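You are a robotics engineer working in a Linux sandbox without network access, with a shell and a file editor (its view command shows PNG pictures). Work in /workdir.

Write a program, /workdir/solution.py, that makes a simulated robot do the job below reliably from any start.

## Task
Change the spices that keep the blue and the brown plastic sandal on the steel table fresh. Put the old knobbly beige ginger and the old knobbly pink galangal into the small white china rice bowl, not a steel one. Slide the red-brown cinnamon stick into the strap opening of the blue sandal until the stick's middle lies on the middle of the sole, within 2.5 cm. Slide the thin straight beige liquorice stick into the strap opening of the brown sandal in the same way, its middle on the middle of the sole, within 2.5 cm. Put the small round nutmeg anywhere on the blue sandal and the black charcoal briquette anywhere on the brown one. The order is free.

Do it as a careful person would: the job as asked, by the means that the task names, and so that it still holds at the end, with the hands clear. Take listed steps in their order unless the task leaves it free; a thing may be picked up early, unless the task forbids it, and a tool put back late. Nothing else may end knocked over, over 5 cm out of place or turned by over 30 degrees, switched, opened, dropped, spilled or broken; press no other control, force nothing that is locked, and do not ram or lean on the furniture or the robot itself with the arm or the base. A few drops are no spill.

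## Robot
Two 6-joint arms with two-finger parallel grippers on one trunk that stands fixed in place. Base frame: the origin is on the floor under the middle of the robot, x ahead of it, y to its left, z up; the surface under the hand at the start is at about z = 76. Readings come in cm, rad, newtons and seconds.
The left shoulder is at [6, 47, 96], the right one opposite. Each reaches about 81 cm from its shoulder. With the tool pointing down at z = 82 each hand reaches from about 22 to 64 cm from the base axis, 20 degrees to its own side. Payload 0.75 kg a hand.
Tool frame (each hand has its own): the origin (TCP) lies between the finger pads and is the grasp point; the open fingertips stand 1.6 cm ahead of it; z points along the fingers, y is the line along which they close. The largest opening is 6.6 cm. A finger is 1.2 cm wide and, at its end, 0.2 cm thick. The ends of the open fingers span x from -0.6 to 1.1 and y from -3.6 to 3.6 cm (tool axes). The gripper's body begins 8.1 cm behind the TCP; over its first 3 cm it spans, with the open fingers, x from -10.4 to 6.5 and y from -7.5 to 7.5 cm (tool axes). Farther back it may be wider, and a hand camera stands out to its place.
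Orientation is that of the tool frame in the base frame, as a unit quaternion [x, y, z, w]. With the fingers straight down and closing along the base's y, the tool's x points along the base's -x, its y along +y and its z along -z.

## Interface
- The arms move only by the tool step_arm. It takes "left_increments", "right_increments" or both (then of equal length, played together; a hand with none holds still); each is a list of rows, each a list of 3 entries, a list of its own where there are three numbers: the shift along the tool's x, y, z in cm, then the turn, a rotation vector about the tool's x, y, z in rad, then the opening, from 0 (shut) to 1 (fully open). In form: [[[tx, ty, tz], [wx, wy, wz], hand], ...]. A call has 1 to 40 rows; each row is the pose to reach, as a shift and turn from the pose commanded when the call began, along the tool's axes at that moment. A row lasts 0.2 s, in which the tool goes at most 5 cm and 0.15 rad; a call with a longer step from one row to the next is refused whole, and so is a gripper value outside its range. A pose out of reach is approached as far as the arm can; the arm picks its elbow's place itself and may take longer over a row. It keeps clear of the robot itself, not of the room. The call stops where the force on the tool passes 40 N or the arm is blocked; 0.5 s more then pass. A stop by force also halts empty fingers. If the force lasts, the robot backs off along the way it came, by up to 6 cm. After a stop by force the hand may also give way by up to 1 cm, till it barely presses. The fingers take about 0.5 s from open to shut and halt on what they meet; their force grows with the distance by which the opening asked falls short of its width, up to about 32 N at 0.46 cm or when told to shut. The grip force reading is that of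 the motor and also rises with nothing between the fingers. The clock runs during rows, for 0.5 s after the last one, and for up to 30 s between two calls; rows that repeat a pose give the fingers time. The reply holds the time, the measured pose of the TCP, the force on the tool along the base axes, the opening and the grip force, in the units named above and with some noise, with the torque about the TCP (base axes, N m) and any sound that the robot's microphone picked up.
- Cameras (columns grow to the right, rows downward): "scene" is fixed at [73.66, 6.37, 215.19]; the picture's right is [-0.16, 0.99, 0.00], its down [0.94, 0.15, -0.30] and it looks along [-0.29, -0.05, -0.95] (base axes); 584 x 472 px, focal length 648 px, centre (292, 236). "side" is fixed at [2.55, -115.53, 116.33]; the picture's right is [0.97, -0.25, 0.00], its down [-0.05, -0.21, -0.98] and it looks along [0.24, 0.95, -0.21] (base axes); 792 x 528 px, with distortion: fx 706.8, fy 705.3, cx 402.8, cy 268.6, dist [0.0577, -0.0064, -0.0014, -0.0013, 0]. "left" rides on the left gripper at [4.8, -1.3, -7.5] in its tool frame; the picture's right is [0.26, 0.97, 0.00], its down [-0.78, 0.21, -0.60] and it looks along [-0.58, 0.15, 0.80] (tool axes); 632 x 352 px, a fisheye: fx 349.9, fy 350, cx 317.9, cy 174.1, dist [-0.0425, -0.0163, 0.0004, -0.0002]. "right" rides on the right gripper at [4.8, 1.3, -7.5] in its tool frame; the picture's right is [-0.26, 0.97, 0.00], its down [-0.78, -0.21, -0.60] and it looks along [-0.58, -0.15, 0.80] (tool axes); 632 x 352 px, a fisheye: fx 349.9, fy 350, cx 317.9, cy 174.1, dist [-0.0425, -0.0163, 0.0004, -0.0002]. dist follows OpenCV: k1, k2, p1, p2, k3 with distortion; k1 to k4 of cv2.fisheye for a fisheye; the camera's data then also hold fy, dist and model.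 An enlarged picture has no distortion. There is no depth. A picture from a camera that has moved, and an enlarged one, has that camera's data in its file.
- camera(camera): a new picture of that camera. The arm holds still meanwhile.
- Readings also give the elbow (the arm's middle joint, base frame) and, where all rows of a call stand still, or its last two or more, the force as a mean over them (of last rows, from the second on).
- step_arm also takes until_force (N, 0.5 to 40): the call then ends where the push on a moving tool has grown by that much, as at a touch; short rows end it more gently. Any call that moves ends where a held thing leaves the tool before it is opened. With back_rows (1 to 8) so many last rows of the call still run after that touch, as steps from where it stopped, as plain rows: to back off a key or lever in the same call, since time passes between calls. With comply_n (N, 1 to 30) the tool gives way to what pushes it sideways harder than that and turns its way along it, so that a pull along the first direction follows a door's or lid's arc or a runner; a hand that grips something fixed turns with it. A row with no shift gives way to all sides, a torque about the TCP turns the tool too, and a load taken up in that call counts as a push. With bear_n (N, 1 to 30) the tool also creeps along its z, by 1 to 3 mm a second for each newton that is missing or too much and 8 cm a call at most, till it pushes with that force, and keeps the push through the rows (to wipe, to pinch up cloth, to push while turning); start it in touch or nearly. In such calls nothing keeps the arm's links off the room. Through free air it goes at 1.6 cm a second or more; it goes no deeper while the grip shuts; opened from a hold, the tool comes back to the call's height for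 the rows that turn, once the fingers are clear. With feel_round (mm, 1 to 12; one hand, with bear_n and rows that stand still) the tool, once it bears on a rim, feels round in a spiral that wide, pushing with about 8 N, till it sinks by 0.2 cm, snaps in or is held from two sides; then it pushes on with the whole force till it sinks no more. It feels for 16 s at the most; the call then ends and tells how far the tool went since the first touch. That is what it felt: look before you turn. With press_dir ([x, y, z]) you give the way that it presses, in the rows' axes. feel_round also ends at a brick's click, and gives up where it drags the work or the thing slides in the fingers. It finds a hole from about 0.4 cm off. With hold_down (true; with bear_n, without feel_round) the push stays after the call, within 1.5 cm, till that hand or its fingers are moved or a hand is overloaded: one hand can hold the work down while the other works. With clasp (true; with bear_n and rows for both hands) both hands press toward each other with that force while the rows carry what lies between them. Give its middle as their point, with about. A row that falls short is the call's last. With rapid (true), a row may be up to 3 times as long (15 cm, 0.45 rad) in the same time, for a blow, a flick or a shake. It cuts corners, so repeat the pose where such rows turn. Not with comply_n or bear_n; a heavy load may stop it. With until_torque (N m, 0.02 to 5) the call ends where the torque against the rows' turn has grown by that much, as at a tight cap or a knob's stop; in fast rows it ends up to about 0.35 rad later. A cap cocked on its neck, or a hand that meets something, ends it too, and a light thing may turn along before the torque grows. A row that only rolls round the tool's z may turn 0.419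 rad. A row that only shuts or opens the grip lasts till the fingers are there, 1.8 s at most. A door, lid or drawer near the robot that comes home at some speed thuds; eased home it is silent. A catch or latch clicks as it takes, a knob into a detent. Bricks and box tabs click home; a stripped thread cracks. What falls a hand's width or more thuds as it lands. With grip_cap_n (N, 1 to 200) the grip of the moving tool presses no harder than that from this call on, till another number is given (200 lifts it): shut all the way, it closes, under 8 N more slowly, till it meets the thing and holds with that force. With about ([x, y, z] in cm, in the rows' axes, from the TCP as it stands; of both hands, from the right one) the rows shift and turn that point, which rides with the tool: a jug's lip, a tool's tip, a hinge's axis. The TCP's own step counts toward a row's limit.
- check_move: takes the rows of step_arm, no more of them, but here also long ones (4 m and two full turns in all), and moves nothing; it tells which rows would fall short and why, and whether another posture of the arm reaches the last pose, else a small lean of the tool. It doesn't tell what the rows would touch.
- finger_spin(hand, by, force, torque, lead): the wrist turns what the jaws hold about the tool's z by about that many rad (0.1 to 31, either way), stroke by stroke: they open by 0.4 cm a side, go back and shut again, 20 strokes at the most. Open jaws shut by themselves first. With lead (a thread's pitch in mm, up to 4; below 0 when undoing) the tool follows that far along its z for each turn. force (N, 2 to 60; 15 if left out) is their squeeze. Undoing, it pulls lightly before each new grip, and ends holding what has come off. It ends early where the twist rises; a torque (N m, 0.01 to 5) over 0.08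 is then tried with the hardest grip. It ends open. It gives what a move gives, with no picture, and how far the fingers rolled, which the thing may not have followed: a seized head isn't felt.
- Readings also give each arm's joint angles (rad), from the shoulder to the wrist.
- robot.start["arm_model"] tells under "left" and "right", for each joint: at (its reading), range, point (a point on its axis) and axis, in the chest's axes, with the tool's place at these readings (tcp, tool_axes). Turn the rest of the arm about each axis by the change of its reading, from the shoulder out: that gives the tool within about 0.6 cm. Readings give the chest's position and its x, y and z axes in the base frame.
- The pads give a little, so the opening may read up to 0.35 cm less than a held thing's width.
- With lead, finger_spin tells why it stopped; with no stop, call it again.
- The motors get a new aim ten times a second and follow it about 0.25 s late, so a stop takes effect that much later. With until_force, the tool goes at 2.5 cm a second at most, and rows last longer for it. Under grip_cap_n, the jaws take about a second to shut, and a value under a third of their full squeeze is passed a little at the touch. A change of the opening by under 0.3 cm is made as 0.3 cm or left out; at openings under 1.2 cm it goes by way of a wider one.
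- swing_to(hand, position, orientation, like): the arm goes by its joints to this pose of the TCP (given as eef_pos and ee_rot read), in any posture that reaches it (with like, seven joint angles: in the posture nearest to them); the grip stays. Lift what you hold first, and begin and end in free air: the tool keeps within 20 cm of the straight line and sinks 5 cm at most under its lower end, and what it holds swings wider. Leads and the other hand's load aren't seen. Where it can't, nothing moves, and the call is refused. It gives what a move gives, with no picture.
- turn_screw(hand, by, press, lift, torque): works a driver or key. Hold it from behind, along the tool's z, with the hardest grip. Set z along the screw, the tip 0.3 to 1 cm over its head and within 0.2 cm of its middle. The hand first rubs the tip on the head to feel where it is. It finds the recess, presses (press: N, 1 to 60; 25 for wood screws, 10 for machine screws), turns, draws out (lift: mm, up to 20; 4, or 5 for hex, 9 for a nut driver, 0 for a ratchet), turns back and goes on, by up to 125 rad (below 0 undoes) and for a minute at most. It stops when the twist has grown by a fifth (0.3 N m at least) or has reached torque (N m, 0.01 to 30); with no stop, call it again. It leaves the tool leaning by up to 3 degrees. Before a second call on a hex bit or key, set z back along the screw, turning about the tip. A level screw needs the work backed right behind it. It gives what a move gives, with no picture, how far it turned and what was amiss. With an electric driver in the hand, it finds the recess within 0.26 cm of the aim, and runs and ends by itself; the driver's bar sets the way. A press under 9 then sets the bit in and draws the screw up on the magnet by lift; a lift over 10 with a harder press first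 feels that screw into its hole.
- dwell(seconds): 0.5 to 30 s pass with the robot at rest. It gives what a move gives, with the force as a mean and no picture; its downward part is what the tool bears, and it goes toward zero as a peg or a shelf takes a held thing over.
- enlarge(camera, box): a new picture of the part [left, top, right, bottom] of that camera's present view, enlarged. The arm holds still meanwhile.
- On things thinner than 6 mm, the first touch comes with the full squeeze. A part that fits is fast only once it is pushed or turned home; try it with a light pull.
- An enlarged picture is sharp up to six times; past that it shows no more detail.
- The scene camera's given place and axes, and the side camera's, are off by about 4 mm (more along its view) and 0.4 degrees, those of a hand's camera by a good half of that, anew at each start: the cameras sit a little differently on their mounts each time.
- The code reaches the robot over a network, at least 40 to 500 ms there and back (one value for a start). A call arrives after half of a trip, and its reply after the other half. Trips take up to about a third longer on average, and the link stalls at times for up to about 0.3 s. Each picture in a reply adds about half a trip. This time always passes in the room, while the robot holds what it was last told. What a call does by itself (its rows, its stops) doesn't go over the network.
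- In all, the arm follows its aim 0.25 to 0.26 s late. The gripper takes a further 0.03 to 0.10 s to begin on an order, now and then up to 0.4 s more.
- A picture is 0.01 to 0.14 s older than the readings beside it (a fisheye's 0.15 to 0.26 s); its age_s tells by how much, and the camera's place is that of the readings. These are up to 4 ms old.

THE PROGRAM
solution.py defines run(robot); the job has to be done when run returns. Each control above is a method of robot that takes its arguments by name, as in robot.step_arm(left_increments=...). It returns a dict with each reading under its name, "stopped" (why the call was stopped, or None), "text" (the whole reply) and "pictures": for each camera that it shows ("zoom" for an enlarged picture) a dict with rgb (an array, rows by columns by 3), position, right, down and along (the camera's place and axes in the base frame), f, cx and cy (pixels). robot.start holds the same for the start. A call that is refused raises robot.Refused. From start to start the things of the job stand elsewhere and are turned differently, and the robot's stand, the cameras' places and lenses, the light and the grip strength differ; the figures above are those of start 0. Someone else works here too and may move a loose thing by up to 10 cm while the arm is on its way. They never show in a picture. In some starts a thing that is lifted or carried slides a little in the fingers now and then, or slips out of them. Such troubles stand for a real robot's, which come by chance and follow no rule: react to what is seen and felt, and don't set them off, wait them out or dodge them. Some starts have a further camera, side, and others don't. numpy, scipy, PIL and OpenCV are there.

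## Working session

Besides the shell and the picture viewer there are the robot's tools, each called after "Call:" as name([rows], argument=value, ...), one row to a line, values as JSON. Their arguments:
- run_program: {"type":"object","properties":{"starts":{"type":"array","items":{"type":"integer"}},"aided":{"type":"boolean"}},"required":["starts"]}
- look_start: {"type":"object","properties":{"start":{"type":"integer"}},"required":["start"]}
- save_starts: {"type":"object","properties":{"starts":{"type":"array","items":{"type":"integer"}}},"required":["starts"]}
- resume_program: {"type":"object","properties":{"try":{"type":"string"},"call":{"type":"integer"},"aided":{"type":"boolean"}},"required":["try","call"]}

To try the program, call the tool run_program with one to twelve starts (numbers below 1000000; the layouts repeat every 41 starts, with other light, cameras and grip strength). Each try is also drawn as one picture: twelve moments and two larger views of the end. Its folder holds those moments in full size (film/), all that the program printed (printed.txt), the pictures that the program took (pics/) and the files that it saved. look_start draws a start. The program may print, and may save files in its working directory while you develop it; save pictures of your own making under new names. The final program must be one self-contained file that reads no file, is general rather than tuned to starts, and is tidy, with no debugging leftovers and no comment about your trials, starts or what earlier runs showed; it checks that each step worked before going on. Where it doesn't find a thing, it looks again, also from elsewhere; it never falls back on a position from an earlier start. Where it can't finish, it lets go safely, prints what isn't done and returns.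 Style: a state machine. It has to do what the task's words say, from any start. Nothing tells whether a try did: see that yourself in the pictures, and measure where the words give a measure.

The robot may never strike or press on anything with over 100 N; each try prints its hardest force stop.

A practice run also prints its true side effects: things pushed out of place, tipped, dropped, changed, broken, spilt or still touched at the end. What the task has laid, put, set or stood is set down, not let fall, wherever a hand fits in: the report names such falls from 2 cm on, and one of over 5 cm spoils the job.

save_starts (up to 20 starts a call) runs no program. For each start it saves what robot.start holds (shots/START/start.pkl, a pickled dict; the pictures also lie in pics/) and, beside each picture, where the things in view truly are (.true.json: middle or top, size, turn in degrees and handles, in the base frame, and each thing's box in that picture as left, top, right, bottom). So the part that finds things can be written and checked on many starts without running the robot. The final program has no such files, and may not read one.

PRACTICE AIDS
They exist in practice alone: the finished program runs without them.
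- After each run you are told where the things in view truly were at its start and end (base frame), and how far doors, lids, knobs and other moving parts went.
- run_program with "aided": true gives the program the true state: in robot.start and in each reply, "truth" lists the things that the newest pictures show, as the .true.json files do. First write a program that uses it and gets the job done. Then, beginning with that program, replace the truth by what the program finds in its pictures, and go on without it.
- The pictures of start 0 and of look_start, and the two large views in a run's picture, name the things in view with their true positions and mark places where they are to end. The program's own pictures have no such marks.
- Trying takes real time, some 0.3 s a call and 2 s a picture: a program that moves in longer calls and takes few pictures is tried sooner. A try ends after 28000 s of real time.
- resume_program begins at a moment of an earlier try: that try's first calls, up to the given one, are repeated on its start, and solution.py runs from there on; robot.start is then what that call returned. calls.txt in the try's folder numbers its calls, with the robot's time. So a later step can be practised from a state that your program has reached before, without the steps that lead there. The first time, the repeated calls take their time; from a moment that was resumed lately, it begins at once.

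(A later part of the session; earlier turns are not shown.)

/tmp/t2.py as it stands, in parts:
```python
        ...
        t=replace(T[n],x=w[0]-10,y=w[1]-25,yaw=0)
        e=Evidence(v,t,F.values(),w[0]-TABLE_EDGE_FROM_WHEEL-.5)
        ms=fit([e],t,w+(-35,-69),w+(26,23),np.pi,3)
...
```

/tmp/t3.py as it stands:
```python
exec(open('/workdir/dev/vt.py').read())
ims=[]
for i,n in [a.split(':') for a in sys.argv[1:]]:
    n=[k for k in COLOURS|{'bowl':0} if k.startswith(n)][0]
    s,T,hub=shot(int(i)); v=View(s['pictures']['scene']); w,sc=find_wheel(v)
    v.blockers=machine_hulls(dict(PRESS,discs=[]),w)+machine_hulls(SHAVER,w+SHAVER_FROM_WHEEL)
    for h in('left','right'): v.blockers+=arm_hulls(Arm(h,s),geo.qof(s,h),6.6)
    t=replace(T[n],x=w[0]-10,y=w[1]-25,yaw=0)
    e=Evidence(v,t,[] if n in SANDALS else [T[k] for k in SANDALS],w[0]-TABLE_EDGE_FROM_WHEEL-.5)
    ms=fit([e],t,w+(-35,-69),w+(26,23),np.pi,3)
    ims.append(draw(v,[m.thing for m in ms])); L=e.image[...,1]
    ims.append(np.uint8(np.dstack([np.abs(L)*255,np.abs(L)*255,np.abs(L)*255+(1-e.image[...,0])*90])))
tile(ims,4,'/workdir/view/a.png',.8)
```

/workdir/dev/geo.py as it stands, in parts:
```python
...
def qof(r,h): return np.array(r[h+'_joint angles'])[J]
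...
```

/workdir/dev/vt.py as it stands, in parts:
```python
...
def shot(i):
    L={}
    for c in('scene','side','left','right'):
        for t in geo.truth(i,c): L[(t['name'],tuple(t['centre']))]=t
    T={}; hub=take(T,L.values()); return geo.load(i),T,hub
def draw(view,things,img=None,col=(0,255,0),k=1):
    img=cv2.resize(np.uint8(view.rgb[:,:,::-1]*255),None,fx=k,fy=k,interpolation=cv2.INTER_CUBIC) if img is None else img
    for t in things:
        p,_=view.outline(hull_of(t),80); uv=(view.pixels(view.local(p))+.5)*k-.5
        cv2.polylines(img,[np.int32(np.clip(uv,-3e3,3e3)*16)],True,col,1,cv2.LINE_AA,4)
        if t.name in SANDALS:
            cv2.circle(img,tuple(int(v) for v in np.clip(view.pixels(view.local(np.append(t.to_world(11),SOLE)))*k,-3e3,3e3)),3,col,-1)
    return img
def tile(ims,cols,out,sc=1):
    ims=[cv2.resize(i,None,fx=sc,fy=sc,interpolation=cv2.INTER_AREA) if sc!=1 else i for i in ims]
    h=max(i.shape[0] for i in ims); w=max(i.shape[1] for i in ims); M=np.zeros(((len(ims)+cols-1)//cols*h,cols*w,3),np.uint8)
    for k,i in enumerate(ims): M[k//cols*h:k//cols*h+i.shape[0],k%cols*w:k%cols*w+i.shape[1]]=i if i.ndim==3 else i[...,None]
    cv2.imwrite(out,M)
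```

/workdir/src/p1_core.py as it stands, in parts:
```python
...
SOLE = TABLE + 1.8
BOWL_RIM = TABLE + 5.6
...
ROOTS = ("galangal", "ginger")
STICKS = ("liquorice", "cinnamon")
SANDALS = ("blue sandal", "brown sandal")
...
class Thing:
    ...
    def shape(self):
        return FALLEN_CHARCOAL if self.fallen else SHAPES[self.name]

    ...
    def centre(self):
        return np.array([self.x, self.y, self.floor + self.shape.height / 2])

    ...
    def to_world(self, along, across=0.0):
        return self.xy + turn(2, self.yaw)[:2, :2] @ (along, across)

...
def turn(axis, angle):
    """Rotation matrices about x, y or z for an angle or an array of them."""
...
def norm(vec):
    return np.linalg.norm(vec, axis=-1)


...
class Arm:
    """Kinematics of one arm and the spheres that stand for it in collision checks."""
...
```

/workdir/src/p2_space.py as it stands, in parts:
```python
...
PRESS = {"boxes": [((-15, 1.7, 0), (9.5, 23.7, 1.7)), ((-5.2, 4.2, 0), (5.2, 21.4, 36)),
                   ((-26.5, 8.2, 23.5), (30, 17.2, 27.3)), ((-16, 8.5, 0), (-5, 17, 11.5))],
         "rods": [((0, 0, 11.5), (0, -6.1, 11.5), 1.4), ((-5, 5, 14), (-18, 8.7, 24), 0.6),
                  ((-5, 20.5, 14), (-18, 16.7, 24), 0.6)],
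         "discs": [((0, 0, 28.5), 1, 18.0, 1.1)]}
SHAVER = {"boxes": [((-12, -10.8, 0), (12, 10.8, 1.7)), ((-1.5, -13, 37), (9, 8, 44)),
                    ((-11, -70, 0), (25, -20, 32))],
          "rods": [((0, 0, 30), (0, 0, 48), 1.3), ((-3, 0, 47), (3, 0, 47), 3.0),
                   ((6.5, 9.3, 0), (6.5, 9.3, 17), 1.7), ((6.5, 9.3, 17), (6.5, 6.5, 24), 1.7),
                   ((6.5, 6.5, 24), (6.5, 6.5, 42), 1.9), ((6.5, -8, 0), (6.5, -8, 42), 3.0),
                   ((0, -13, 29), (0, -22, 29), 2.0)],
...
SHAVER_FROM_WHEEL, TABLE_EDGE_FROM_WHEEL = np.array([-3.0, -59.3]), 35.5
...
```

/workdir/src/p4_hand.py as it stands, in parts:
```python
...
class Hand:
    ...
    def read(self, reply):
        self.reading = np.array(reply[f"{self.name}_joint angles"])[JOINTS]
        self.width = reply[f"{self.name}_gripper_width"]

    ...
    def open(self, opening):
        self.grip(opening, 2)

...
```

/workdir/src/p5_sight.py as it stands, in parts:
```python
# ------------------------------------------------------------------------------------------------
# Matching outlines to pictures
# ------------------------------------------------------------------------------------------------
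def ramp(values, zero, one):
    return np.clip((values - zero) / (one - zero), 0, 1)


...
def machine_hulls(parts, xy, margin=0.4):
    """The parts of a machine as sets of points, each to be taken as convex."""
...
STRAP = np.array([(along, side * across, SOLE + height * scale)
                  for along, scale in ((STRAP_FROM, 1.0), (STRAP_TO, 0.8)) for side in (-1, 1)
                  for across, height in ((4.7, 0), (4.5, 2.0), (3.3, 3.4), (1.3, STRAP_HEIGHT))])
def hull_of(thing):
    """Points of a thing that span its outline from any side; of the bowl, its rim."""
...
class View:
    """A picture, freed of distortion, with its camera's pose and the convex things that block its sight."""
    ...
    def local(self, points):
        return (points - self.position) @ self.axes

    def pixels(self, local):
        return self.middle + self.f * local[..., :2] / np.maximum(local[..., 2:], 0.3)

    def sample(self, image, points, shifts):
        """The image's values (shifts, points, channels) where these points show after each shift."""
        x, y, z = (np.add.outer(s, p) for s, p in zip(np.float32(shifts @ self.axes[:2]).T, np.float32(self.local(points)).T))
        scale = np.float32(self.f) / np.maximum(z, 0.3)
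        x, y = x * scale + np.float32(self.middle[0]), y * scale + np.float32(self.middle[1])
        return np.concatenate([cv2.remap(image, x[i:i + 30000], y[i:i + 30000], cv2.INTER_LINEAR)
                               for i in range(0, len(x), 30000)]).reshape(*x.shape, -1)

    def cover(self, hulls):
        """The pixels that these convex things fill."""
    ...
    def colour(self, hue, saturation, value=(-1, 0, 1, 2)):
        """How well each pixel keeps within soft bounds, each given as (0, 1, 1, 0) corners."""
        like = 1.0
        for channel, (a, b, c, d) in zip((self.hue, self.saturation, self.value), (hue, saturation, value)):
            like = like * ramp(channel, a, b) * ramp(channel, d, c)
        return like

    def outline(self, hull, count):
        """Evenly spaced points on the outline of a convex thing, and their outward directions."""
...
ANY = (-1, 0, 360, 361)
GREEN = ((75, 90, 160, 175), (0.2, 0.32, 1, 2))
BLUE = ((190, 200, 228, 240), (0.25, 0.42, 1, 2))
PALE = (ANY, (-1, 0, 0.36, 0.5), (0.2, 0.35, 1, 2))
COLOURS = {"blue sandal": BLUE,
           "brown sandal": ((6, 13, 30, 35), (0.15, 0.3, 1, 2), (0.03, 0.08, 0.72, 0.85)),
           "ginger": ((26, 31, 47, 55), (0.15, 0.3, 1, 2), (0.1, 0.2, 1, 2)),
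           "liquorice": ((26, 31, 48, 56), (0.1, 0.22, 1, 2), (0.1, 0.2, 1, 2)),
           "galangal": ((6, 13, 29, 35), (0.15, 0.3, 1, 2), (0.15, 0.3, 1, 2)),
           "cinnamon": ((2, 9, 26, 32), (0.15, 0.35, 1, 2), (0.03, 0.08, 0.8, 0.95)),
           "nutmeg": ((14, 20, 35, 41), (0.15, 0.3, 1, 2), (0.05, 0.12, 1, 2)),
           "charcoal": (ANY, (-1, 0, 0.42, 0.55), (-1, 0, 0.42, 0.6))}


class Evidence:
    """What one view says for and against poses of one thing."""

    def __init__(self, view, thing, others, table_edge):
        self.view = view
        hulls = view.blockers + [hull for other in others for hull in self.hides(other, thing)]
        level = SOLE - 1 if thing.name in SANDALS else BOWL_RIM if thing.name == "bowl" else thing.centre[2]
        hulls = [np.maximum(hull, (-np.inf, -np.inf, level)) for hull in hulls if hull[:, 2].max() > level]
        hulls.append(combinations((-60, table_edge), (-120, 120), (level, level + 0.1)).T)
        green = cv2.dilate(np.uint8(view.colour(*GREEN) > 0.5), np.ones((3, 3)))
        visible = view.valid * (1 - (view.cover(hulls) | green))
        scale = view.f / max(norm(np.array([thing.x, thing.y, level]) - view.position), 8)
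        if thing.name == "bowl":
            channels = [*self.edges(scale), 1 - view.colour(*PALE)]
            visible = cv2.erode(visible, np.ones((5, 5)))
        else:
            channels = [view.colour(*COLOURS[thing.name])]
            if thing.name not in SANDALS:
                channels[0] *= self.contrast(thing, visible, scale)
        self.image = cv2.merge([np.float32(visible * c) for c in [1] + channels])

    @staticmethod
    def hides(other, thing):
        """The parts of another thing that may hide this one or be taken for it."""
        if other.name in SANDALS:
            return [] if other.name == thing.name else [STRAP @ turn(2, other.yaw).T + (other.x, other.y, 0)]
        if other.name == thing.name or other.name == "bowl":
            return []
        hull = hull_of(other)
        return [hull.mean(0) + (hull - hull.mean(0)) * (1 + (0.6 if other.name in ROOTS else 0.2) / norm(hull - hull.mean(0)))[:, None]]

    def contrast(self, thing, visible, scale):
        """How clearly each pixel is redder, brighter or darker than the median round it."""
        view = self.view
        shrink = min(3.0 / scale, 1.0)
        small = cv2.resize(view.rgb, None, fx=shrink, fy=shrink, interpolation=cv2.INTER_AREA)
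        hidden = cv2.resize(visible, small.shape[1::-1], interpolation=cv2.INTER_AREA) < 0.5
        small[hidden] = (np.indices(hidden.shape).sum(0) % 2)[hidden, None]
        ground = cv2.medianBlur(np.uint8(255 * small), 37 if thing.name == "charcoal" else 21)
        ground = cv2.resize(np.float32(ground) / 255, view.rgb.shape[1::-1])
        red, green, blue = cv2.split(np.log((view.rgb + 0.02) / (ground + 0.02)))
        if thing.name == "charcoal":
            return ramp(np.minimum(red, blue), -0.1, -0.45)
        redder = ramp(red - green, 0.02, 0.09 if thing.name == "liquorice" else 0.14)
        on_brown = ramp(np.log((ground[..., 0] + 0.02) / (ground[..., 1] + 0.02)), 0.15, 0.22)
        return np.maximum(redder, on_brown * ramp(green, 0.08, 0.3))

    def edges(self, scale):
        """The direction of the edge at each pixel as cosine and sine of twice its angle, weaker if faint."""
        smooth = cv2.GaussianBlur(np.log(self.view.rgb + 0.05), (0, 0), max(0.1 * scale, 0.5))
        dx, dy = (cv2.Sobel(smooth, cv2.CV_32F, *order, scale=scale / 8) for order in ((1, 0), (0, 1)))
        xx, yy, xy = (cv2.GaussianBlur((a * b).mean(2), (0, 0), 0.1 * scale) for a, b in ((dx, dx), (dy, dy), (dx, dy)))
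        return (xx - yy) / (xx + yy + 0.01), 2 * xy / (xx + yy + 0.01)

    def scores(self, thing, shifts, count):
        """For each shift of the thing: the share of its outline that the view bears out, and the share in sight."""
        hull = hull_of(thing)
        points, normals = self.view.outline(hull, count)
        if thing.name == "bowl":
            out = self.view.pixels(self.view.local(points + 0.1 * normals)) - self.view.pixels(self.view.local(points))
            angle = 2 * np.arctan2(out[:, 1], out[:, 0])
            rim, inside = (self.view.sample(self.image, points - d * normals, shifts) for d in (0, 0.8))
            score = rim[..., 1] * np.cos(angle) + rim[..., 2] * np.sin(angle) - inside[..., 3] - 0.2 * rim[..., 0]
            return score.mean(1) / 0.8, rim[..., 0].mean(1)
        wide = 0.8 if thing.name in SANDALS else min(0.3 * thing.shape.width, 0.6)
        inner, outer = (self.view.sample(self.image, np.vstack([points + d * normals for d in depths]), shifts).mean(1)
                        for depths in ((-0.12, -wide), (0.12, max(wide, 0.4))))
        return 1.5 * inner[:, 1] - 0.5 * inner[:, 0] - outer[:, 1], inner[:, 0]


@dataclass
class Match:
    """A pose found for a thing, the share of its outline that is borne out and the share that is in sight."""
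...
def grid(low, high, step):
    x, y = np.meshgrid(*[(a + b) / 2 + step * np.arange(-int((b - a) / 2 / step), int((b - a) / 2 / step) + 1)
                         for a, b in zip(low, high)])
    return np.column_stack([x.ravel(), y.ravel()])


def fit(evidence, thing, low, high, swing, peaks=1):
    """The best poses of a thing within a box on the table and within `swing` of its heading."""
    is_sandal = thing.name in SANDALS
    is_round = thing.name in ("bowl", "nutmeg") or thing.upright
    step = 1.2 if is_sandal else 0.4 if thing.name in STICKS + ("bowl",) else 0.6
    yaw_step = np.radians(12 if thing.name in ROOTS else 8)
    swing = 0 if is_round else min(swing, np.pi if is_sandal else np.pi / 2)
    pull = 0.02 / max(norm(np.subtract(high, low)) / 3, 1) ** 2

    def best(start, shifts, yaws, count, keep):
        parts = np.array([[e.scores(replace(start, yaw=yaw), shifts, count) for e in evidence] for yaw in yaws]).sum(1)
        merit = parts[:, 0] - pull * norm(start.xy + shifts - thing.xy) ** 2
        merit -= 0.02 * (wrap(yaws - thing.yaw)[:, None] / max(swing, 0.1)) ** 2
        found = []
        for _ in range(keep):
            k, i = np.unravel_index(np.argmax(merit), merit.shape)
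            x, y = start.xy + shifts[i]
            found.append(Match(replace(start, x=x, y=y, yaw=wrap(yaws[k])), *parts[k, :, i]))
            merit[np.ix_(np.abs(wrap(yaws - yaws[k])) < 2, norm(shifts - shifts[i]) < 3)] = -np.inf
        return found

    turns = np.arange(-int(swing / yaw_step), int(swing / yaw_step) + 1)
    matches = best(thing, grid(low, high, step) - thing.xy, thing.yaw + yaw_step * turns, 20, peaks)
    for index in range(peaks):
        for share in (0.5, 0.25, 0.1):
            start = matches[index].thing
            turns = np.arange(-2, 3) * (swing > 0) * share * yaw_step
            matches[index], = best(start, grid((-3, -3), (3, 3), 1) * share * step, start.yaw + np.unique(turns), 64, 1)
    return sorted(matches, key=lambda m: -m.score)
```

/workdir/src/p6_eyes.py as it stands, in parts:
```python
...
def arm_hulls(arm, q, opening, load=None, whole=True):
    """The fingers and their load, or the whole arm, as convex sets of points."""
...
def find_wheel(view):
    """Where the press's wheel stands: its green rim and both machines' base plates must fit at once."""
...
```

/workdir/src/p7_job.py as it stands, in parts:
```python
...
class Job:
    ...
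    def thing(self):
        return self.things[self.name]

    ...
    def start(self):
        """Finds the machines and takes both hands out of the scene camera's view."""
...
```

View /workdir/view/a.png

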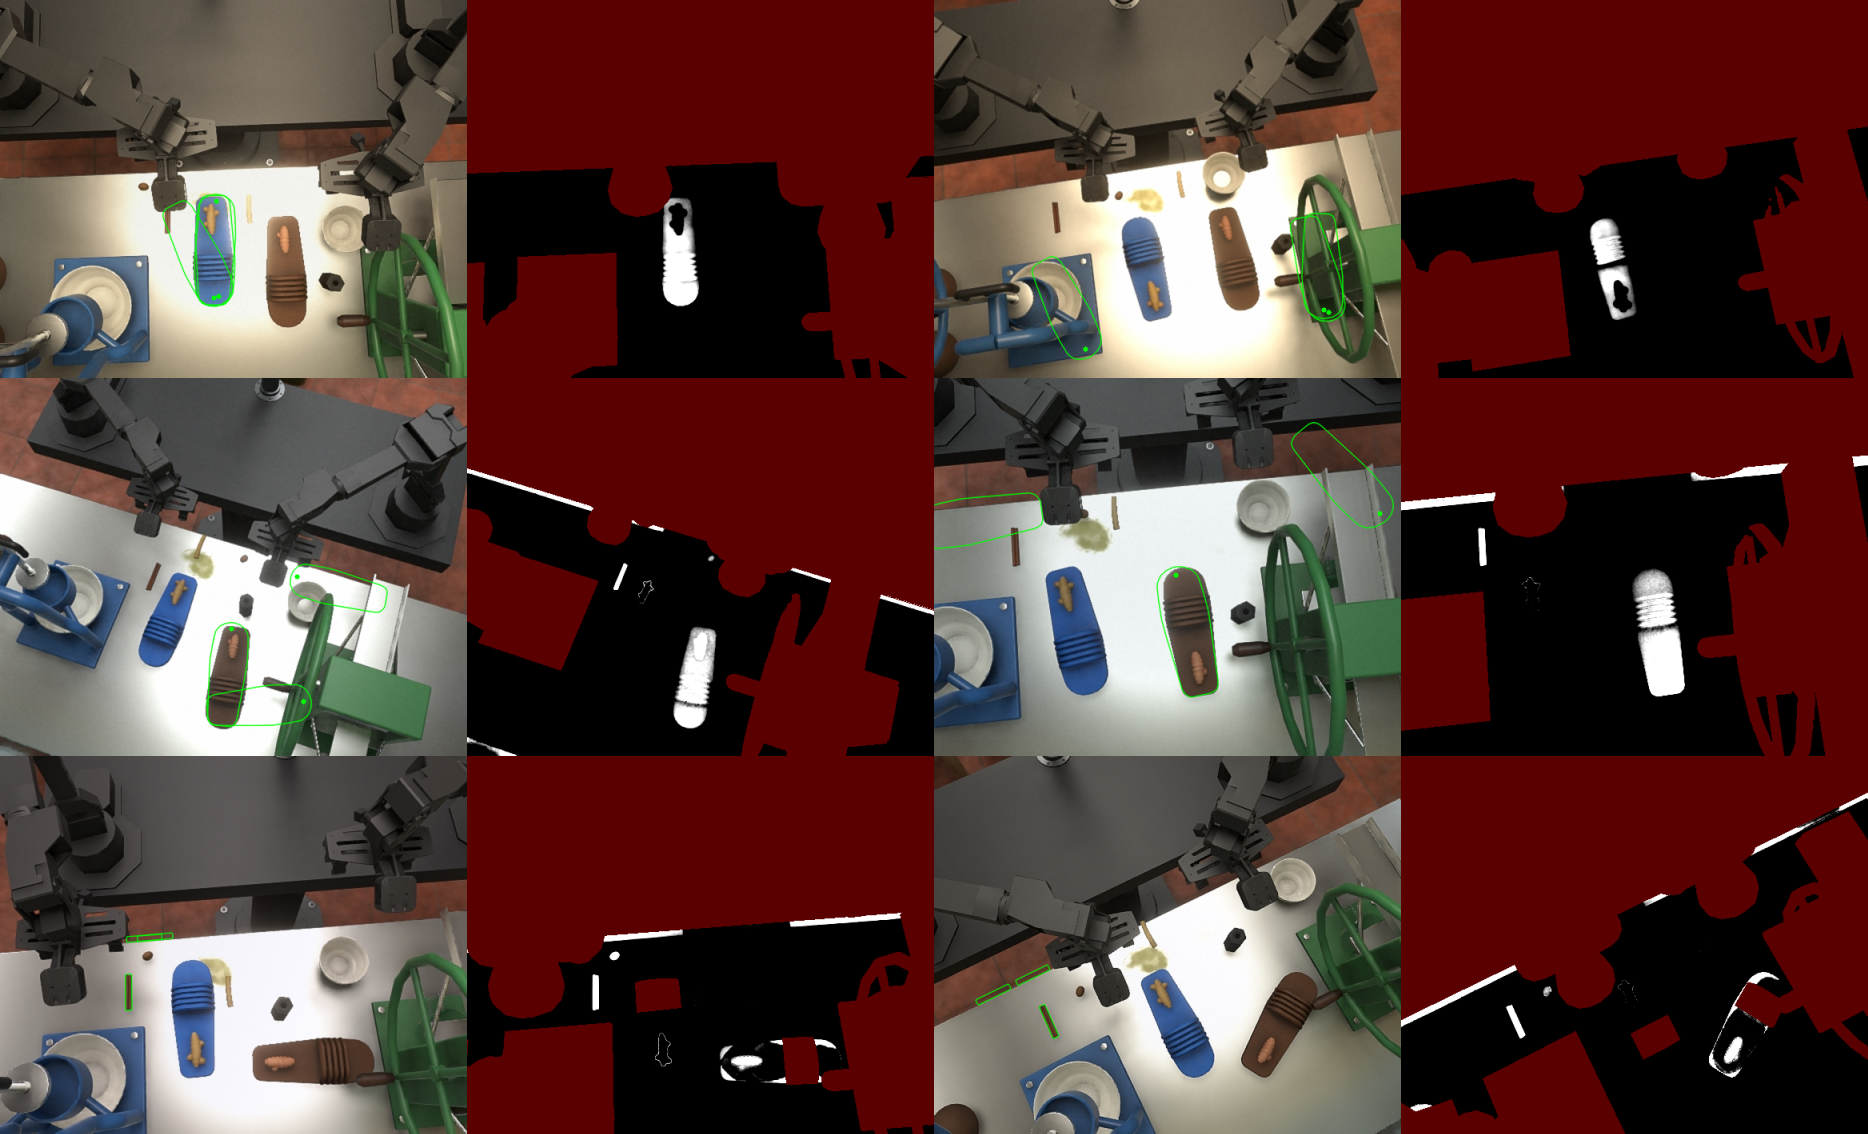

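```bash
cd /workdir && python3 - <<'E'
s=open('src/p5_sight.py').read()
a=s.index('class Evidence:'); b=s.index('@dataclass\nclass Match')
s=s[:a]+'''class Evidence:
    """What one view says for and against poses of one thing."""

    def __init__(self, view, thing, others):
        self.view = view
        level = SOLE - 1 if thing.name in SANDALS else BOWL_RIM - 1 if thing.name == "bowl" else thing.centre[2]
        self.scale = view.f / max(norm(np.array([thing.x, thing.y, level]) - view.position), 8)  # pixels a cm
        hulls = view.blockers + [hull for other in others if other.name != thing.name for hull in self.hides(other)]
        hulls = [np.maximum(hull, (-np.inf, -np.inf, level)) for hull in hulls if hull[:, 2].max() > level]
        green = cv2.dilate(np.uint8(view.colour(*GREEN) > 0.5), np.ones((3, 3)))
        visible = view.valid * (1 - (view.cover(hulls) | green))
        if thing.name == "bowl":
            channels = [*self.edges(), 1 - view.colour(*PALE)]
            visible = cv2.erode(visible, np.ones((5, 5)))
        else:
            channels = [view.colour(*COLOURS[thing.name]) * self.contrast(thing.name, visible)]
        self.image = cv2.merge([np.float32(visible * c) for c in [1] + channels])

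    @staticmethod
    def hides(other):
        """The parts of another thing that may hide this one or be taken for it."""
        if other.name in SANDALS:
            return [STRAP @ turn(2, other.yaw).T + (other.x, other.y, 0)]
        if other.name == "bowl":
            return []
        spokes = hull_of(other) - other.centre
        return [other.centre + spokes * (1 + (0.5 if other.name in ROOTS else 0.25) / norm(spokes))[:, None]]

    def ground(self, image, width, operation=cv2.MORPH_OPEN):
        """The image without its peaks (or, closed, its dips) that are narrower than so many cm."""
        shrink = min(3.0 / self.scale, 1.0)
        small = cv2.blur(cv2.resize(image, None, fx=shrink, fy=shrink, interpolation=cv2.INTER_AREA), (2, 2))
        size = int(width * self.scale * shrink) | 1
        small = cv2.morphologyEx(small, operation, cv2.getStructuringElement(cv2.MORPH_ELLIPSE, (size, size)))
        return cv2.resize(small, image.shape[::-1])

    def contrast(self, name, visible):
        """How clearly each pixel stands out as the thing would: redder, brighter than a brown sole, or darker."""
        if name in SANDALS:
            return 1.0
        red, green, _ = cv2.split(np.log(self.view.rgb + 0.02))
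        redness = red - green
        if name == "charcoal":
            darker = self.ground(red * visible, 7.0, cv2.MORPH_CLOSE) - red
            return ramp(darker, 0.1, 0.35) * ramp(redness, 0.24, 0.15)
        width = 2.4 if name in STICKS else 4.5
        redder = ramp(redness - self.ground(redness, width), 0.03, 0.09 if name == "liquorice" else 0.13)
        on_brown = ramp(self.ground(redness, width, cv2.MORPH_CLOSE), 0.16, 0.22)
        return np.maximum(redder, on_brown * ramp(green - self.ground(green, width), 0.12, 0.3))

    def edges(self):
        """The direction of the edge at each pixel as cosine and sine of twice its angle, weaker if faint."""
        blur = max(0.1 * self.scale, 0.5)
        smooth = cv2.GaussianBlur(np.log(self.view.rgb + 0.05), (0, 0), blur)
        dx, dy = (cv2.Sobel(smooth, cv2.CV_32F, *order, scale=self.scale / 8) for order in ((1, 0), (0, 1)))
        xx, yy, xy = (cv2.GaussianBlur((a * b).mean(2), (0, 0), blur) for a, b in ((dx, dx), (dy, dy), (dx, dy)))
        return (xx - yy) / (xx + yy + 0.01), 2 * xy / (xx + yy + 0.01)

    def scores(self, thing, shifts, count, slack):
        """For each shift of the thing: the share of its outline that the view bears out, and the share in sight.

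        The outline is tested at `count` points and may be off by `slack` cm."""
        view = self.view
        points, normals = view.outline(hull_of(thing), count)
        if thing.name == "bowl":
            out = view.pixels(view.local(points + 0.1 * normals)) - view.pixels(view.local(points))
            angle = 2 * np.arctan2(out[:, 1], out[:, 0])
            rim, inside = (view.sample(self.image, points - d * normals, shifts) for d in (0, 0.8))
            score = rim[..., 1] * np.cos(angle) + rim[..., 2] * np.sin(angle) - inside[..., 3] - 0.2 * rim[..., 0]
            return score.mean(1) / 0.8, rim[..., 0].mean(1)
        deepest = 2.0 if thing.name in SANDALS else 0.45 * thing.shape.width
        near = max(slack, 0.06 + 0.8 / self.scale)
        inner, outer = (view.sample(self.image, np.vstack([points + d * normals for d in depths]), shifts).mean(1)
                        for depths in (-np.minimum((near, near + 0.5), deepest), (near, near + 0.4)))
        return 1.5 * inner[:, 1] - 0.5 * inner[:, 0] - outer[:, 1], inner[:, 0]


'''+s[b:]
s=s.replace("def best(start, shifts, yaws, count, keep):","def best(start, shifts, yaws, count, slack, keep=1):")
s=s.replace("e.scores(replace(start, yaw=yaw), shifts, count)","e.scores(replace(start, yaw=yaw), shifts, count, slack)")
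s=s.replace("yaw_step * turns, 20, peaks)","yaw_step * turns, 20, 0.7 * step, peaks)")
s=s.replace("""            matches[index], = best(start, grid((-3, -3), (3, 3), 1) * share * step, start.yaw + np.unique(turns), 64, 1)""",
"""            matches[index], = best(start, grid((-3, -3), (3, 3), 1) * share * step, start.yaw + np.unique(turns), 64,
                                   (0.15 + 0.5 * share) * step)""")
s=s.replace("BLUE = ((190, 200, 228, 240), (0.25, 0.42, 1, 2))","BLUE = ((185, 195, 228, 240), (0.15, 0.3, 1, 2))")
s=s.replace('"brown sandal": ((6, 13, 30, 35), (0.15, 0.3, 1, 2), (0.03, 0.08, 0.72, 0.85))','"brown sandal": ((4, 11, 30, 35), (0.12, 0.24, 1, 2), (0.03, 0.08, 0.8, 0.92))')
open('src/p5_sight.py','w').write(s)
E
sed -i 's/,w\[0\]-TABLE_EDGE_FROM_WHEEL-.5)/)/' /tmp/t2.py /tmp/t3.py
python3 /tmp/t2.py $(seq 0 15) > /tmp/o1 2>&1 & python3 /tmp/t2.py $(seq 16 30) > /tmp/o2 2>&1; wait; cat /tmp/o1 /tmp/o2 | sed 's/\/1.0//g; s/0\././g'
```

```text
 0 hub .46 .4  blu .80|.46 bro .58|.34 bow .45/.5|.20 gal .81|.25 gin .74|.34 cha .84|.42 liq .96|---- cin .40/.4|---- nut .88|.24 res .5 7s
 1 hub .53 .2  blu .48/.9|.37 bro .91|.52 bow .41/.7|.22 gal .70|.55 gin .71|.19 cha .62|.35 liq .25|.23 cin .45/.5|---- nut .23/.4|.10 res 1.2 7s
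 2 hub .42 .5  blu .93|.57 bro .40|.35 bow .51/.6|.27 gal .83|.43 gin .61|.40 cha .83|.19 liq .94|---- cin .87|---- nut .12|.02 res .4 7s
 3 hub .38 .3  blu .97|.57 bro .61|.38 bow .70/.9|.26 gal .83|.48 gin .71|.41 cha .93|.19 liq .94|---- cin .96|---- nut .90|.31 res .2 8s
 4 hub .31 .3  blu .94|.56 bro .89|.52 bow .35/.5|.17 gal .83|.44 gin .67|---- cha .62/.7|.37 liq --------|.05 cin .92|---- nut .91|.05 res .3 7s
 5 hub .35 .5  blu .94|.50 bro .65/.7|.42 bow .52/.6|.15 gal .69/.8|.34 gin .45|---- cha .75/.8|.59 liq .07/.1|.06 cin .89|---- nut .64|.16 res .5 7s
 6 hub .50 .5  blu .98|.57 bro .95|.57 bow .55/.6|.28 gal .85|.52 gin .69|.41 cha .94|.11 liq .94|---- cin .98|---- nut .89|.16 res .3 7s
 7 hub .49 .4  blu .85|.47 bro .96|.50 bow .62/.7|.18 gal .78|.73 gin .57|.42 cha .68|.19 liq .76/.9|.28 cin .67/.7|---- nut .85|.44 res .5 7s
 8 hub .24 .5  blu .99|.56 bro .98|.56 bow .40/.5|.17 gal .79|.48 gin .68|.47 cha .42/.7|.13 liq .87|.21 cin .58/.6|---- nut .91|.15 res .4 8s
 9 hub .47 .5  blu .97|.56 bro .40|.28 bow .85|.27 gal .85|.40 gin .60|-.01 cha .96|.39 liq .85|---- cin .91|---- nut --------|.06 res .3 7s
10 hub .45 .2  blu .93|.52 bro .80/.9|.47 bow .85|.14 gal .82|.64 gin .63|.51 cha --------|.30 liq .84|.30 cin .92|---- nut .88|.35 res .3 7s
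11 hub .37 .5  blu .88|.55 bro .34|.32 bow .19/.2|.17 gal .72|.62 gin .63|.18 cha .52/.6|.15 liq .89|---- cin .92|---- nut .79|.41 res .8 7s
12 hub .58 .6  blu .81|.50 bro .88|.52 bow .87|.46 gal .85|.45 gin .59|.57 cha .63/.9|.51 liq .95|.26 cin .96|---- nut .78|.36 res .3 7s
13 hub .45 .1  blu .92/.9|.49 bro .91|.60 bow .61/.6|.13 gal .87|.50 gin .66|.20 cha .97|.37 liq .31/.3|.10 cin .98|---- nut .93|.10 res .3 7s
14 hub .55 .3  blu .82|.56 bro .93|.50 bow --------|.30 gal .82|.38 gin .60|.26 cha .94|.40 liq .93|.30 cin .51|.03 nut .63|.36 res .4 6s
15 hub .54 .3  blu .88|.54 bro .60|.45 bow --------|.20 gal .82|.41 gin .62|.09 cha .82|.36 liq .86|---- cin .57/.7|---- nut --------|.07 res .4 6s
16 hub .40 .2  blu .54|.44 bro .82|.46 bow .44/.5|.26 gal .80|.44 gin .56|.27 cha .73|.43 liq .27/.3|.46 cin .85|---- nut .70|.43 res .5 7s
17 hub .42 .1  blu .93|.54 bro .87/.9|.44 bow .84|.12 gal .82|.65 gin .55|.35 cha .83|.44 liq .93|.51 cin .97|---- nut .91|.34 res .6 7s
18 hub .59 .2  blu .93|.52 bro .64|.44 bow .31/.4|.14 gal .76|.60 gin .64|.21 cha .73|.27 liq .90|---- cin .97|---- nut .68|.26 res .5 7s
19 hub .35 .2  blu .97|.55 bro .62/.7|.37 bow .49/.6|.17 gal --------|.58 gin .57|.45 cha .84/.9|.33 liq .88|.27 cin .86|---- nut .90|.22 res .4 8s
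20 hub .40 .3  blu 1.00|.55 bro .99|.54 bow --------|.23 gal .81|.62 gin .69|.37 cha .96|.04 liq .93|---- cin .94|---- nut .85|-.02 res .4 7s
21 hub .38 .1  blu .94|.52 bro .59/.7|.47 bow .59/.7|.21 gal .76|.55 gin .66|.48 cha .46/.7|.36 liq .85|.83 cin .90|---- nut .88|.43 res .2 7s
22 hub .57 .2  blu .85|.51 bro .56|.39 bow .51/.6|.15 gal .81|.51 gin .64|.14 cha .44/.5|.29 liq .90|---- cin .80/.8|---- nut .63|.06 res .2 7s
23 hub .49 .5  blu .52/.5|.37 bro .54/.6|.39 bow .50/.6|.16 gal .27/.3|.49 gin .42/.5|---- cha .55/.7|.47 liq --------|.05 cin .94|.24 nut --------|.24 res .5 7s
24 hub .46 .3  blu .33|.33 bro .80|.45 bow .50/.6|.26 gal .79|.56 gin .68|.70 cha --------|.57 liq .95|.50 cin .89|---- nut .81/.9|.35 res .3 7s
25 hub .52 .4  blu .97|.55 bro .65|.43 bow --------|.15 gal .81|.20 gin .68|---- cha .92|.11 liq .77|---- cin .21/.2|.00 nut .59|.04 res .4 7s
26 hub .48 .9  blu .67|.42 bro .85|.49 bow .62/.7|.18 gal .85|.52 gin .54|.43 cha --------|.36 liq .92|.75 cin .91|---- nut .83|.49 res .4 7s
27 hub .47 .5  blu .84|.49 bro .78|.43 bow .68/.8|.16 gal .79|.55 gin .57|.23 cha .88|.42 liq .58/.6|.38 cin .94|---- nut .88|.33 res .4 7s
28 hub .46 .1  blu .92|.51 bro .91|.53 bow .65/.8|.18 gal .76|.53 gin .55|.37 cha .87|.30 liq .92|.39 cin .94|---- nut .69|.47 res .3 7s
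29 hub .41 .1  blu .97|.52 bro .86|.49 bow .54/.6|.23 gal .84|.47 gin .67|.40 cha .61|.26 liq .92|.42 cin .90|---- nut .89|.15 res .4 7s
30 hub .55 .3  blu .72|.50 bro .87|.51 bow --------|.25 gal .75|.58 gin .56|.47 cha .49|.30 liq .89|.74 cin .94|---- nut .67|.41 res .3 6s
```

```bash
cd /workdir && cat > /tmp/t3.py <<'E'
exec(open('/workdir/dev/vt.py').read())
ims=[]
for i,n in [a.split(':') for a in sys.argv[1:]]:
    n=[k for k in COLOURS|{'bowl':0} if k.startswith(n)][0]
    s,T,hub=shot(int(i)); v=View(s['pictures']['scene']); w,sc=find_wheel(v)
    v.blockers=machine_hulls(dict(PRESS,discs=[]),w)+machine_hulls(SHAVER,w+SHAVER_FROM_WHEEL)
    for h in('left','right'): v.blockers+=arm_hulls(Arm(h,s),geo.qof(s,h),6.6)
    t=T[n]
    e=Evidence(v,t,[] if n in SANDALS else [T[k] for k in SANDALS])
    ms=fit([e],t,t.xy-2,t.xy+2,.2,1); k=2 if n in SANDALS else 4; r=140//k
    u,vv=np.int32(v.pixels(v.local(np.append(t.xy,78)))); crop=lambda im:cv2.getRectSubPix(im,(280,280),(float(u*k),float(vv*k)))
    L=e.image[...,1]; A=crop(draw(v,[m.thing for m in ms],k=k))
    B=crop(cv2.resize(np.uint8(np.dstack([np.abs(L)*255,np.abs(L)*255,np.abs(L)*255+(1-e.image[...,0])*90])),None,fx=k,fy=k))
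    cv2.putText(B,'%s %s %.2f'%(i,n,ms[0].score),(3,15),0,.5,(0,255,255)); ims+=[A,B]
    P=v.pixels(v.local(np.array([np.append(t.to_world(a),77.8) for a in((-2,10.5) if n in SANDALS else (0,))])+np.append(ms[0].thing.xy-t.xy,0))).astype(int)
    print(i,n,[(round(float(v.hue[b,a])),round(float(v.saturation[b,a]),2),round(float(v.value[b,a]),2)) for a,b in P])
tile(ims,6,'/workdir/view/a.png')
E
python3 /tmp/t3.py 0:bro 2:bro 11:bro 24:blu 1:blu 16:blu 2:nut 9:nut 25:nut 1:liq 14:cin 24:cha 26:cha 30:cha 29:cha
```

```text
0 brown sandal [(26, 0.42, 0.35), (28, 0.43, 0.36)]
2 brown sandal [(22, 0.32, 0.36), (22, 0.37, 0.34)]
11 brown sandal [(25, 0.37, 0.44), (25, 0.41, 0.43)]
24 blue sandal [(217, 0.45, 0.54), (215, 0.43, 0.63)]
1 blue sandal [(216, 0.46, 0.66), (215, 0.53, 0.7)]
16 blue sandal [(218, 0.58, 0.51), (219, 0.43, 0.62)]
2 nutmeg [(26, 0.24, 0.56)]
9 nutmeg [(118, 0.06, 0.22)]
25 nutmeg [(28, 0.34, 0.58)]
1 liquorice [(46, 0.29, 0.95)]
14 cinnamon [(19, 0.37, 0.63)]
24 charcoal [(34, 0.51, 0.19)]
26 charcoal [(35, 0.52, 0.13)]
30 charcoal [(33, 0.41, 0.26)]
29 charcoal [(49, 0.16, 0.14)]
```

View /workdir/view/a.png

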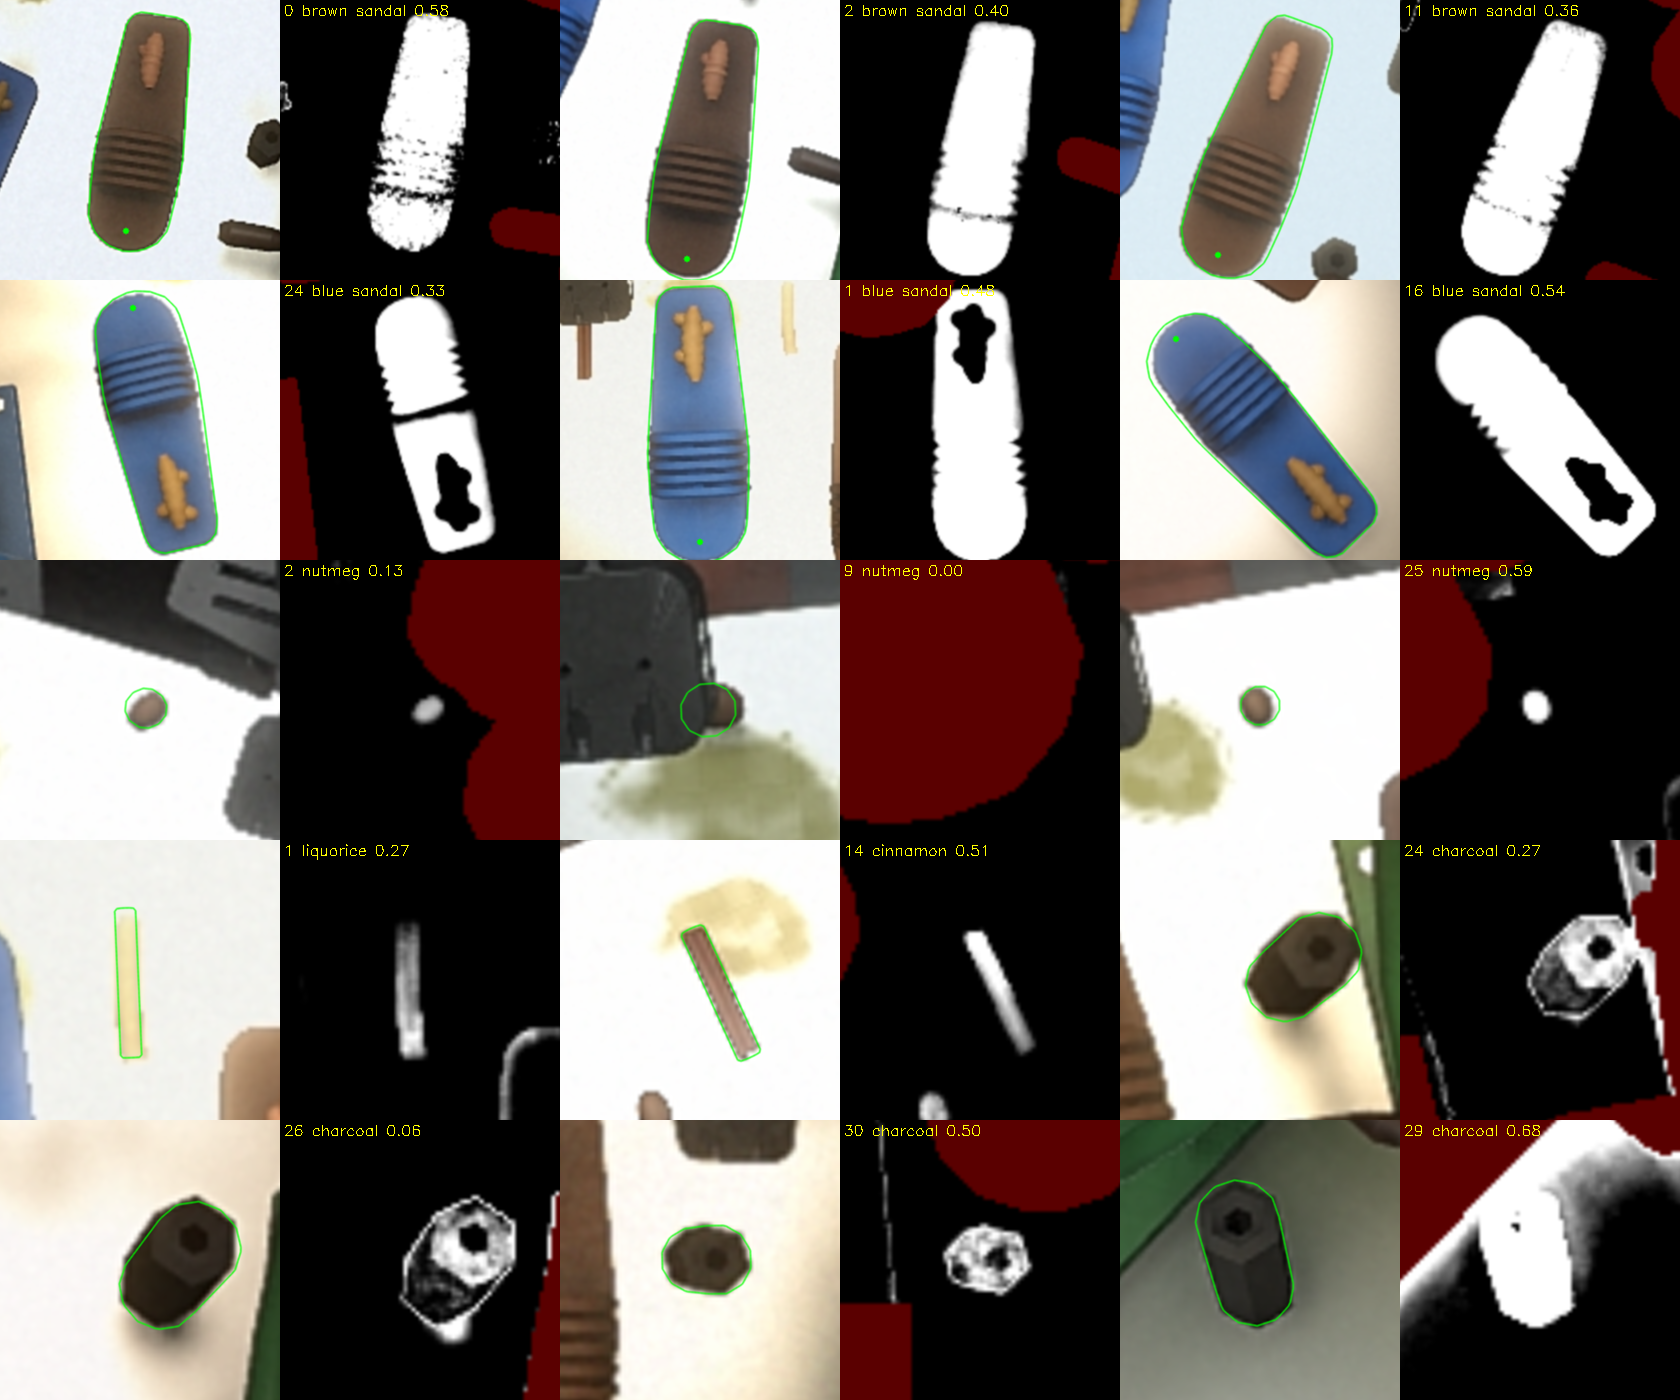

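```bash
cd /workdir && python3 - <<'E'
s=open('src/p5_sight.py').read()
a=s.index('        deepest = 2.0 if'); b=s.index('@dataclass\nclass Match')
s=s[:a]+'''        band = max(0.9 if thing.name in SANDALS else 0.6, 1.8 * slack)
        depth = band if thing.name in SANDALS else min(band, 0.4 * thing.shape.width)
        inner, outer = (sum(k / 6 * view.sample(self.image, points + k / 3 * reach * normals, shifts).mean(1)
                            for k in (1, 2, 3)) for reach in (-depth, band))
        return 1.5 * inner[:, 1] - 0.5 * inner[:, 0] - outer[:, 1], inner[:, 0]


'''+s[b:]
a=s.index('    def contrast(self'); b=s.index('    def edges(self')
s=s[:a]+'''    def contrast(self, name):
        """How clearly each pixel stands out as the thing would: warmer, brighter than a brown sole, or darker."""
        if name in SANDALS:
            return 1.0
        red, green, blue = cv2.split(np.log(self.view.rgb + 0.02))
        if name == "charcoal":
            return ramp(self.ground(red, 6.0, cv2.MORPH_CLOSE) - red, 0.15, 0.5)
        width = 2.4 if name in STICKS else 4.5
        redder, yellower, brighter = (image - self.ground(image, width) for image in (red - green, green - blue, green))
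        on_brown = ramp(self.ground(red - green, width, cv2.MORPH_CLOSE), 0.16, 0.22)
        return np.max([ramp(redder, 0.03, 0.09), on_brown * ramp(brighter, 0.12, 0.3),
                       ramp(yellower, 0.08, 0.2) * (name == "liquorice")], 0)

'''+s[b:]
s=s.replace("self.contrast(thing.name, visible)","self.contrast(thing.name)")
a=s.index('COLOURS = {'); b=s.index('class Evidence')
s=s[:a]+'''COLOURS = {"blue sandal": BLUE,
           "brown sandal": ((4, 11, 31, 36), (0.12, 0.24, 1, 2), (0.03, 0.08, 0.8, 0.92)),
           "ginger": ((26, 31, 47, 55), (0.15, 0.3, 1, 2), (0.1, 0.2, 1, 2)),
           "liquorice": ((26, 31, 52, 62), (0.1, 0.22, 1, 2), (0.1, 0.2, 1, 2)),
           "galangal": ((6, 13, 29, 35), (0.15, 0.3, 1, 2), (0.15, 0.3, 1, 2)),
           "cinnamon": ((2, 9, 26, 32), (0.1, 0.25, 1, 2), (0.03, 0.08, 0.85, 1.0)),
           "nutmeg": ((14, 20, 35, 41), (0.08, 0.2, 1, 2), (0.05, 0.12, 1, 2)),
           "charcoal": (ANY, (-1, 0, 0.6, 0.7), (-1, 0, 0.4, 0.6))}


'''+s[b:]
s=s.replace("yaw_step * turns, 20, 0.7 * step, peaks)","yaw_step * turns, 16, 0.7 * step, peaks)")
open('src/p5_sight.py','w').write(s)
E
python3 /tmp/t2.py $(seq 0 15) > /tmp/o1 2>&1 & python3 /tmp/t2.py $(seq 16 30) > /tmp/o2 2>&1; wait; cat /tmp/o1 /tmp/o2 | sed 's/\/1.0//g; s/0\././g; s/hub [^ ]* //; s/bow [^ ]* //'
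```

```text
 0 .4  blu .91|.74 bro .81|.68 gal .90|.27 gin .80|.37 cha .97|.44 liq .95|---- cin .40/.4|---- nut .90|.40 res .4 7s
 1 .1  blu .74|.58 bro .99|.79 gal .86|.64 gin .79|.25 cha .97|.25 liq .76|.39 cin .48/.5|---- nut .35/.5|.27 res .3 7s
 2 .5  blu .99|.81 bro .69|.55 gal .89|.47 gin .72|.46 cha .90|.49 liq .95|---- cin .96|---- nut .75|.14 res .3 7s
 3 .3  blu 1.00|.81 bro .84|.69 gal .92|.58 gin .82|.45 cha .92|.37 liq .97|---- cin .98|---- nut .95|.16 res .1 8s
 4 .4  blu .99|.83 bro .99|.77 gal .92|.51 gin .80|---- cha .66/.7|.20 liq --------|.05 cin .97|---- nut .97|.18 res .3 7s
 5 .5  blu .99|.77 bro .70/.7|.59 gal .75/.9|.34 gin .57|.04 cha .80/.9|.39 liq .06/.1|.06 cin .95|---- nut .77|.25 res .6 7s
 6 .5  blu 1.00|.82 bro .99|.82 gal .89|.62 gin .79|.50 cha .97|.58 liq .96|---- cin .98|---- nut .95|.13 res .2 7s
 7 .4  blu .98|.73 bro .99|.76 gal .85|.88 gin .71|.46 cha .97|.28 liq .68/.9|.32 cin .70/.7|---- nut .96|.47 res 1.1 7s
 8 .4  blu 1.00|.83 bro 1.00|.84 gal .85|.58 gin .78|.63 cha .64/.7|.39 liq .95|.25 cin .61/.6|---- nut .97|.24 res .5 8s
 9 .5  blu 1.00|.80 bro .59|.53 gal .93|.50 gin .76|.17 cha .99|.60 liq .88|---- cin .98|---- nut --------|.11 res .3 8s
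10 .2  blu .99|.79 bro .90/.9|.70 gal .88|.78 gin .74|.59 cha --------|.39 liq .92|.37 cin .94|.36 nut .87|.44 res .3 7s
11 .5  blu .98|.80 bro .72|.56 gal .92|.73 gin .76|.20 cha .53/.6|.28 liq .88|---- cin .94|---- nut .87|.46 res .8 8s
12 .6  blu .97|.76 bro .98|.79 gal .88|.56 gin .71|.62 cha .90|.42 liq .95|.28 cin .98|---- nut .92|.49 res .3 8s
13 .1  blu .94/.9|.75 bro .96|.83 gal .92|.61 gin .79|.23 cha .99|.49 liq .31/.3|.09 cin .99|.39 nut .98|.16 res .3 8s
14 .2  blu .93|.82 bro .96|.75 gal .88|.36 gin .71|.37 cha .96|.17 liq .92|.29 cin .84|---- nut .91|.49 res .4 7s
15 .3  blu .98|.78 bro .90|.69 gal .90|.36 gin .72|.19 cha .91|.37 liq .85|---- cin .66/.8|---- nut --------|.20 res .4 6s
16 .2  blu .79|.67 bro .94|.71 gal .90|.46 gin .70|.35 cha .96|.50 liq .26/.3|.44 cin .96|---- nut .94|.71 res .4 7s
17 .1  blu .99|.78 bro .92/.9|.69 gal .91|.75 gin .72|.37 cha .92|.45 liq .96|.53 cin .99|.70 nut .99|.52 res .5 7s
18 .1  blu .99|.78 bro .93|.70 gal .86|.70 gin .73|.34 cha .86|.13 liq .89|---- cin .97|---- nut .83|.44 res .4 6s
19 .2  blu 1.00|.81 bro .63/.6|.51 gal --------|.75 gin .75|.65 cha .91/.9|.30 liq .93|.29 cin .87|.37 nut .84|.47 res .4 8s
20 .3  blu 1.00|.82 bro 1.00|.82 gal .91|.77 gin .81|.48 cha .99|.34 liq .96|---- cin .97|---- nut .97|.09 res .4 7s
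21 .1  blu .99|.80 bro .70/.7|.55 gal .88|.66 gin .83|.69 cha .54/.7|.34 liq .90|.89 cin .96|.17 nut .97|.54 res .3 8s
22 .2  blu .96|.77 bro .84|.69 gal .93|.62 gin .77|.27 cha .45/.5|.23 liq .92|---- cin .81/.8|---- nut .84|.25 res .3 8s
23 .6  blu .53/.5|.48 bro .56/.6|.51 gal .31/.4|.57 gin .44/.5|---- cha .64/.7|.22 liq --------|.05 cin .98|.40 nut --------|.26 res .8 7s
24 .2  blu .55|.48 bro .94|.75 gal .91|.69 gin .78|.75 cha .93|.24 liq .96|.55 cin .93|---- nut .94|.42 res .4 7s
25 .4  blu 1.00|.80 bro .92|.69 gal .87|.27 gin .77|.08 cha .95|.30 liq .73|---- cin .24/.3|.21 nut .88|.08 res .5 7s
26 .8  blu .89|.69 bro .98|.77 gal .94|.66 gin .69|.50 cha .91|.42 liq .95|.77 cin .94|---- nut .95|.73 res .4 8s
27 .5  blu .98|.76 bro .96|.72 gal .89|.67 gin .71|.26 cha .96|.49 liq .57/.6|.48 cin .98|---- nut .96|.45 res .5 7s
28 .1  blu .99|.77 bro .92|.78 gal .81|.69 gin .70|.61 cha .98|.43 liq .95|.36 cin .97|---- nut .94|.62 res .3 8s
29 .1  blu 1.00|.80 bro .98|.77 gal .91|.55 gin .77|.47 cha .70|.47 liq .96|---- cin .96|---- nut .97|.23 res .4 7s
30 .4  blu .93|.76 bro .97|.77 gal .88|.68 gin .65|.51 cha .88|.33 liq .86|.77 cin .96|---- nut .93|.49 res .3 7s
```

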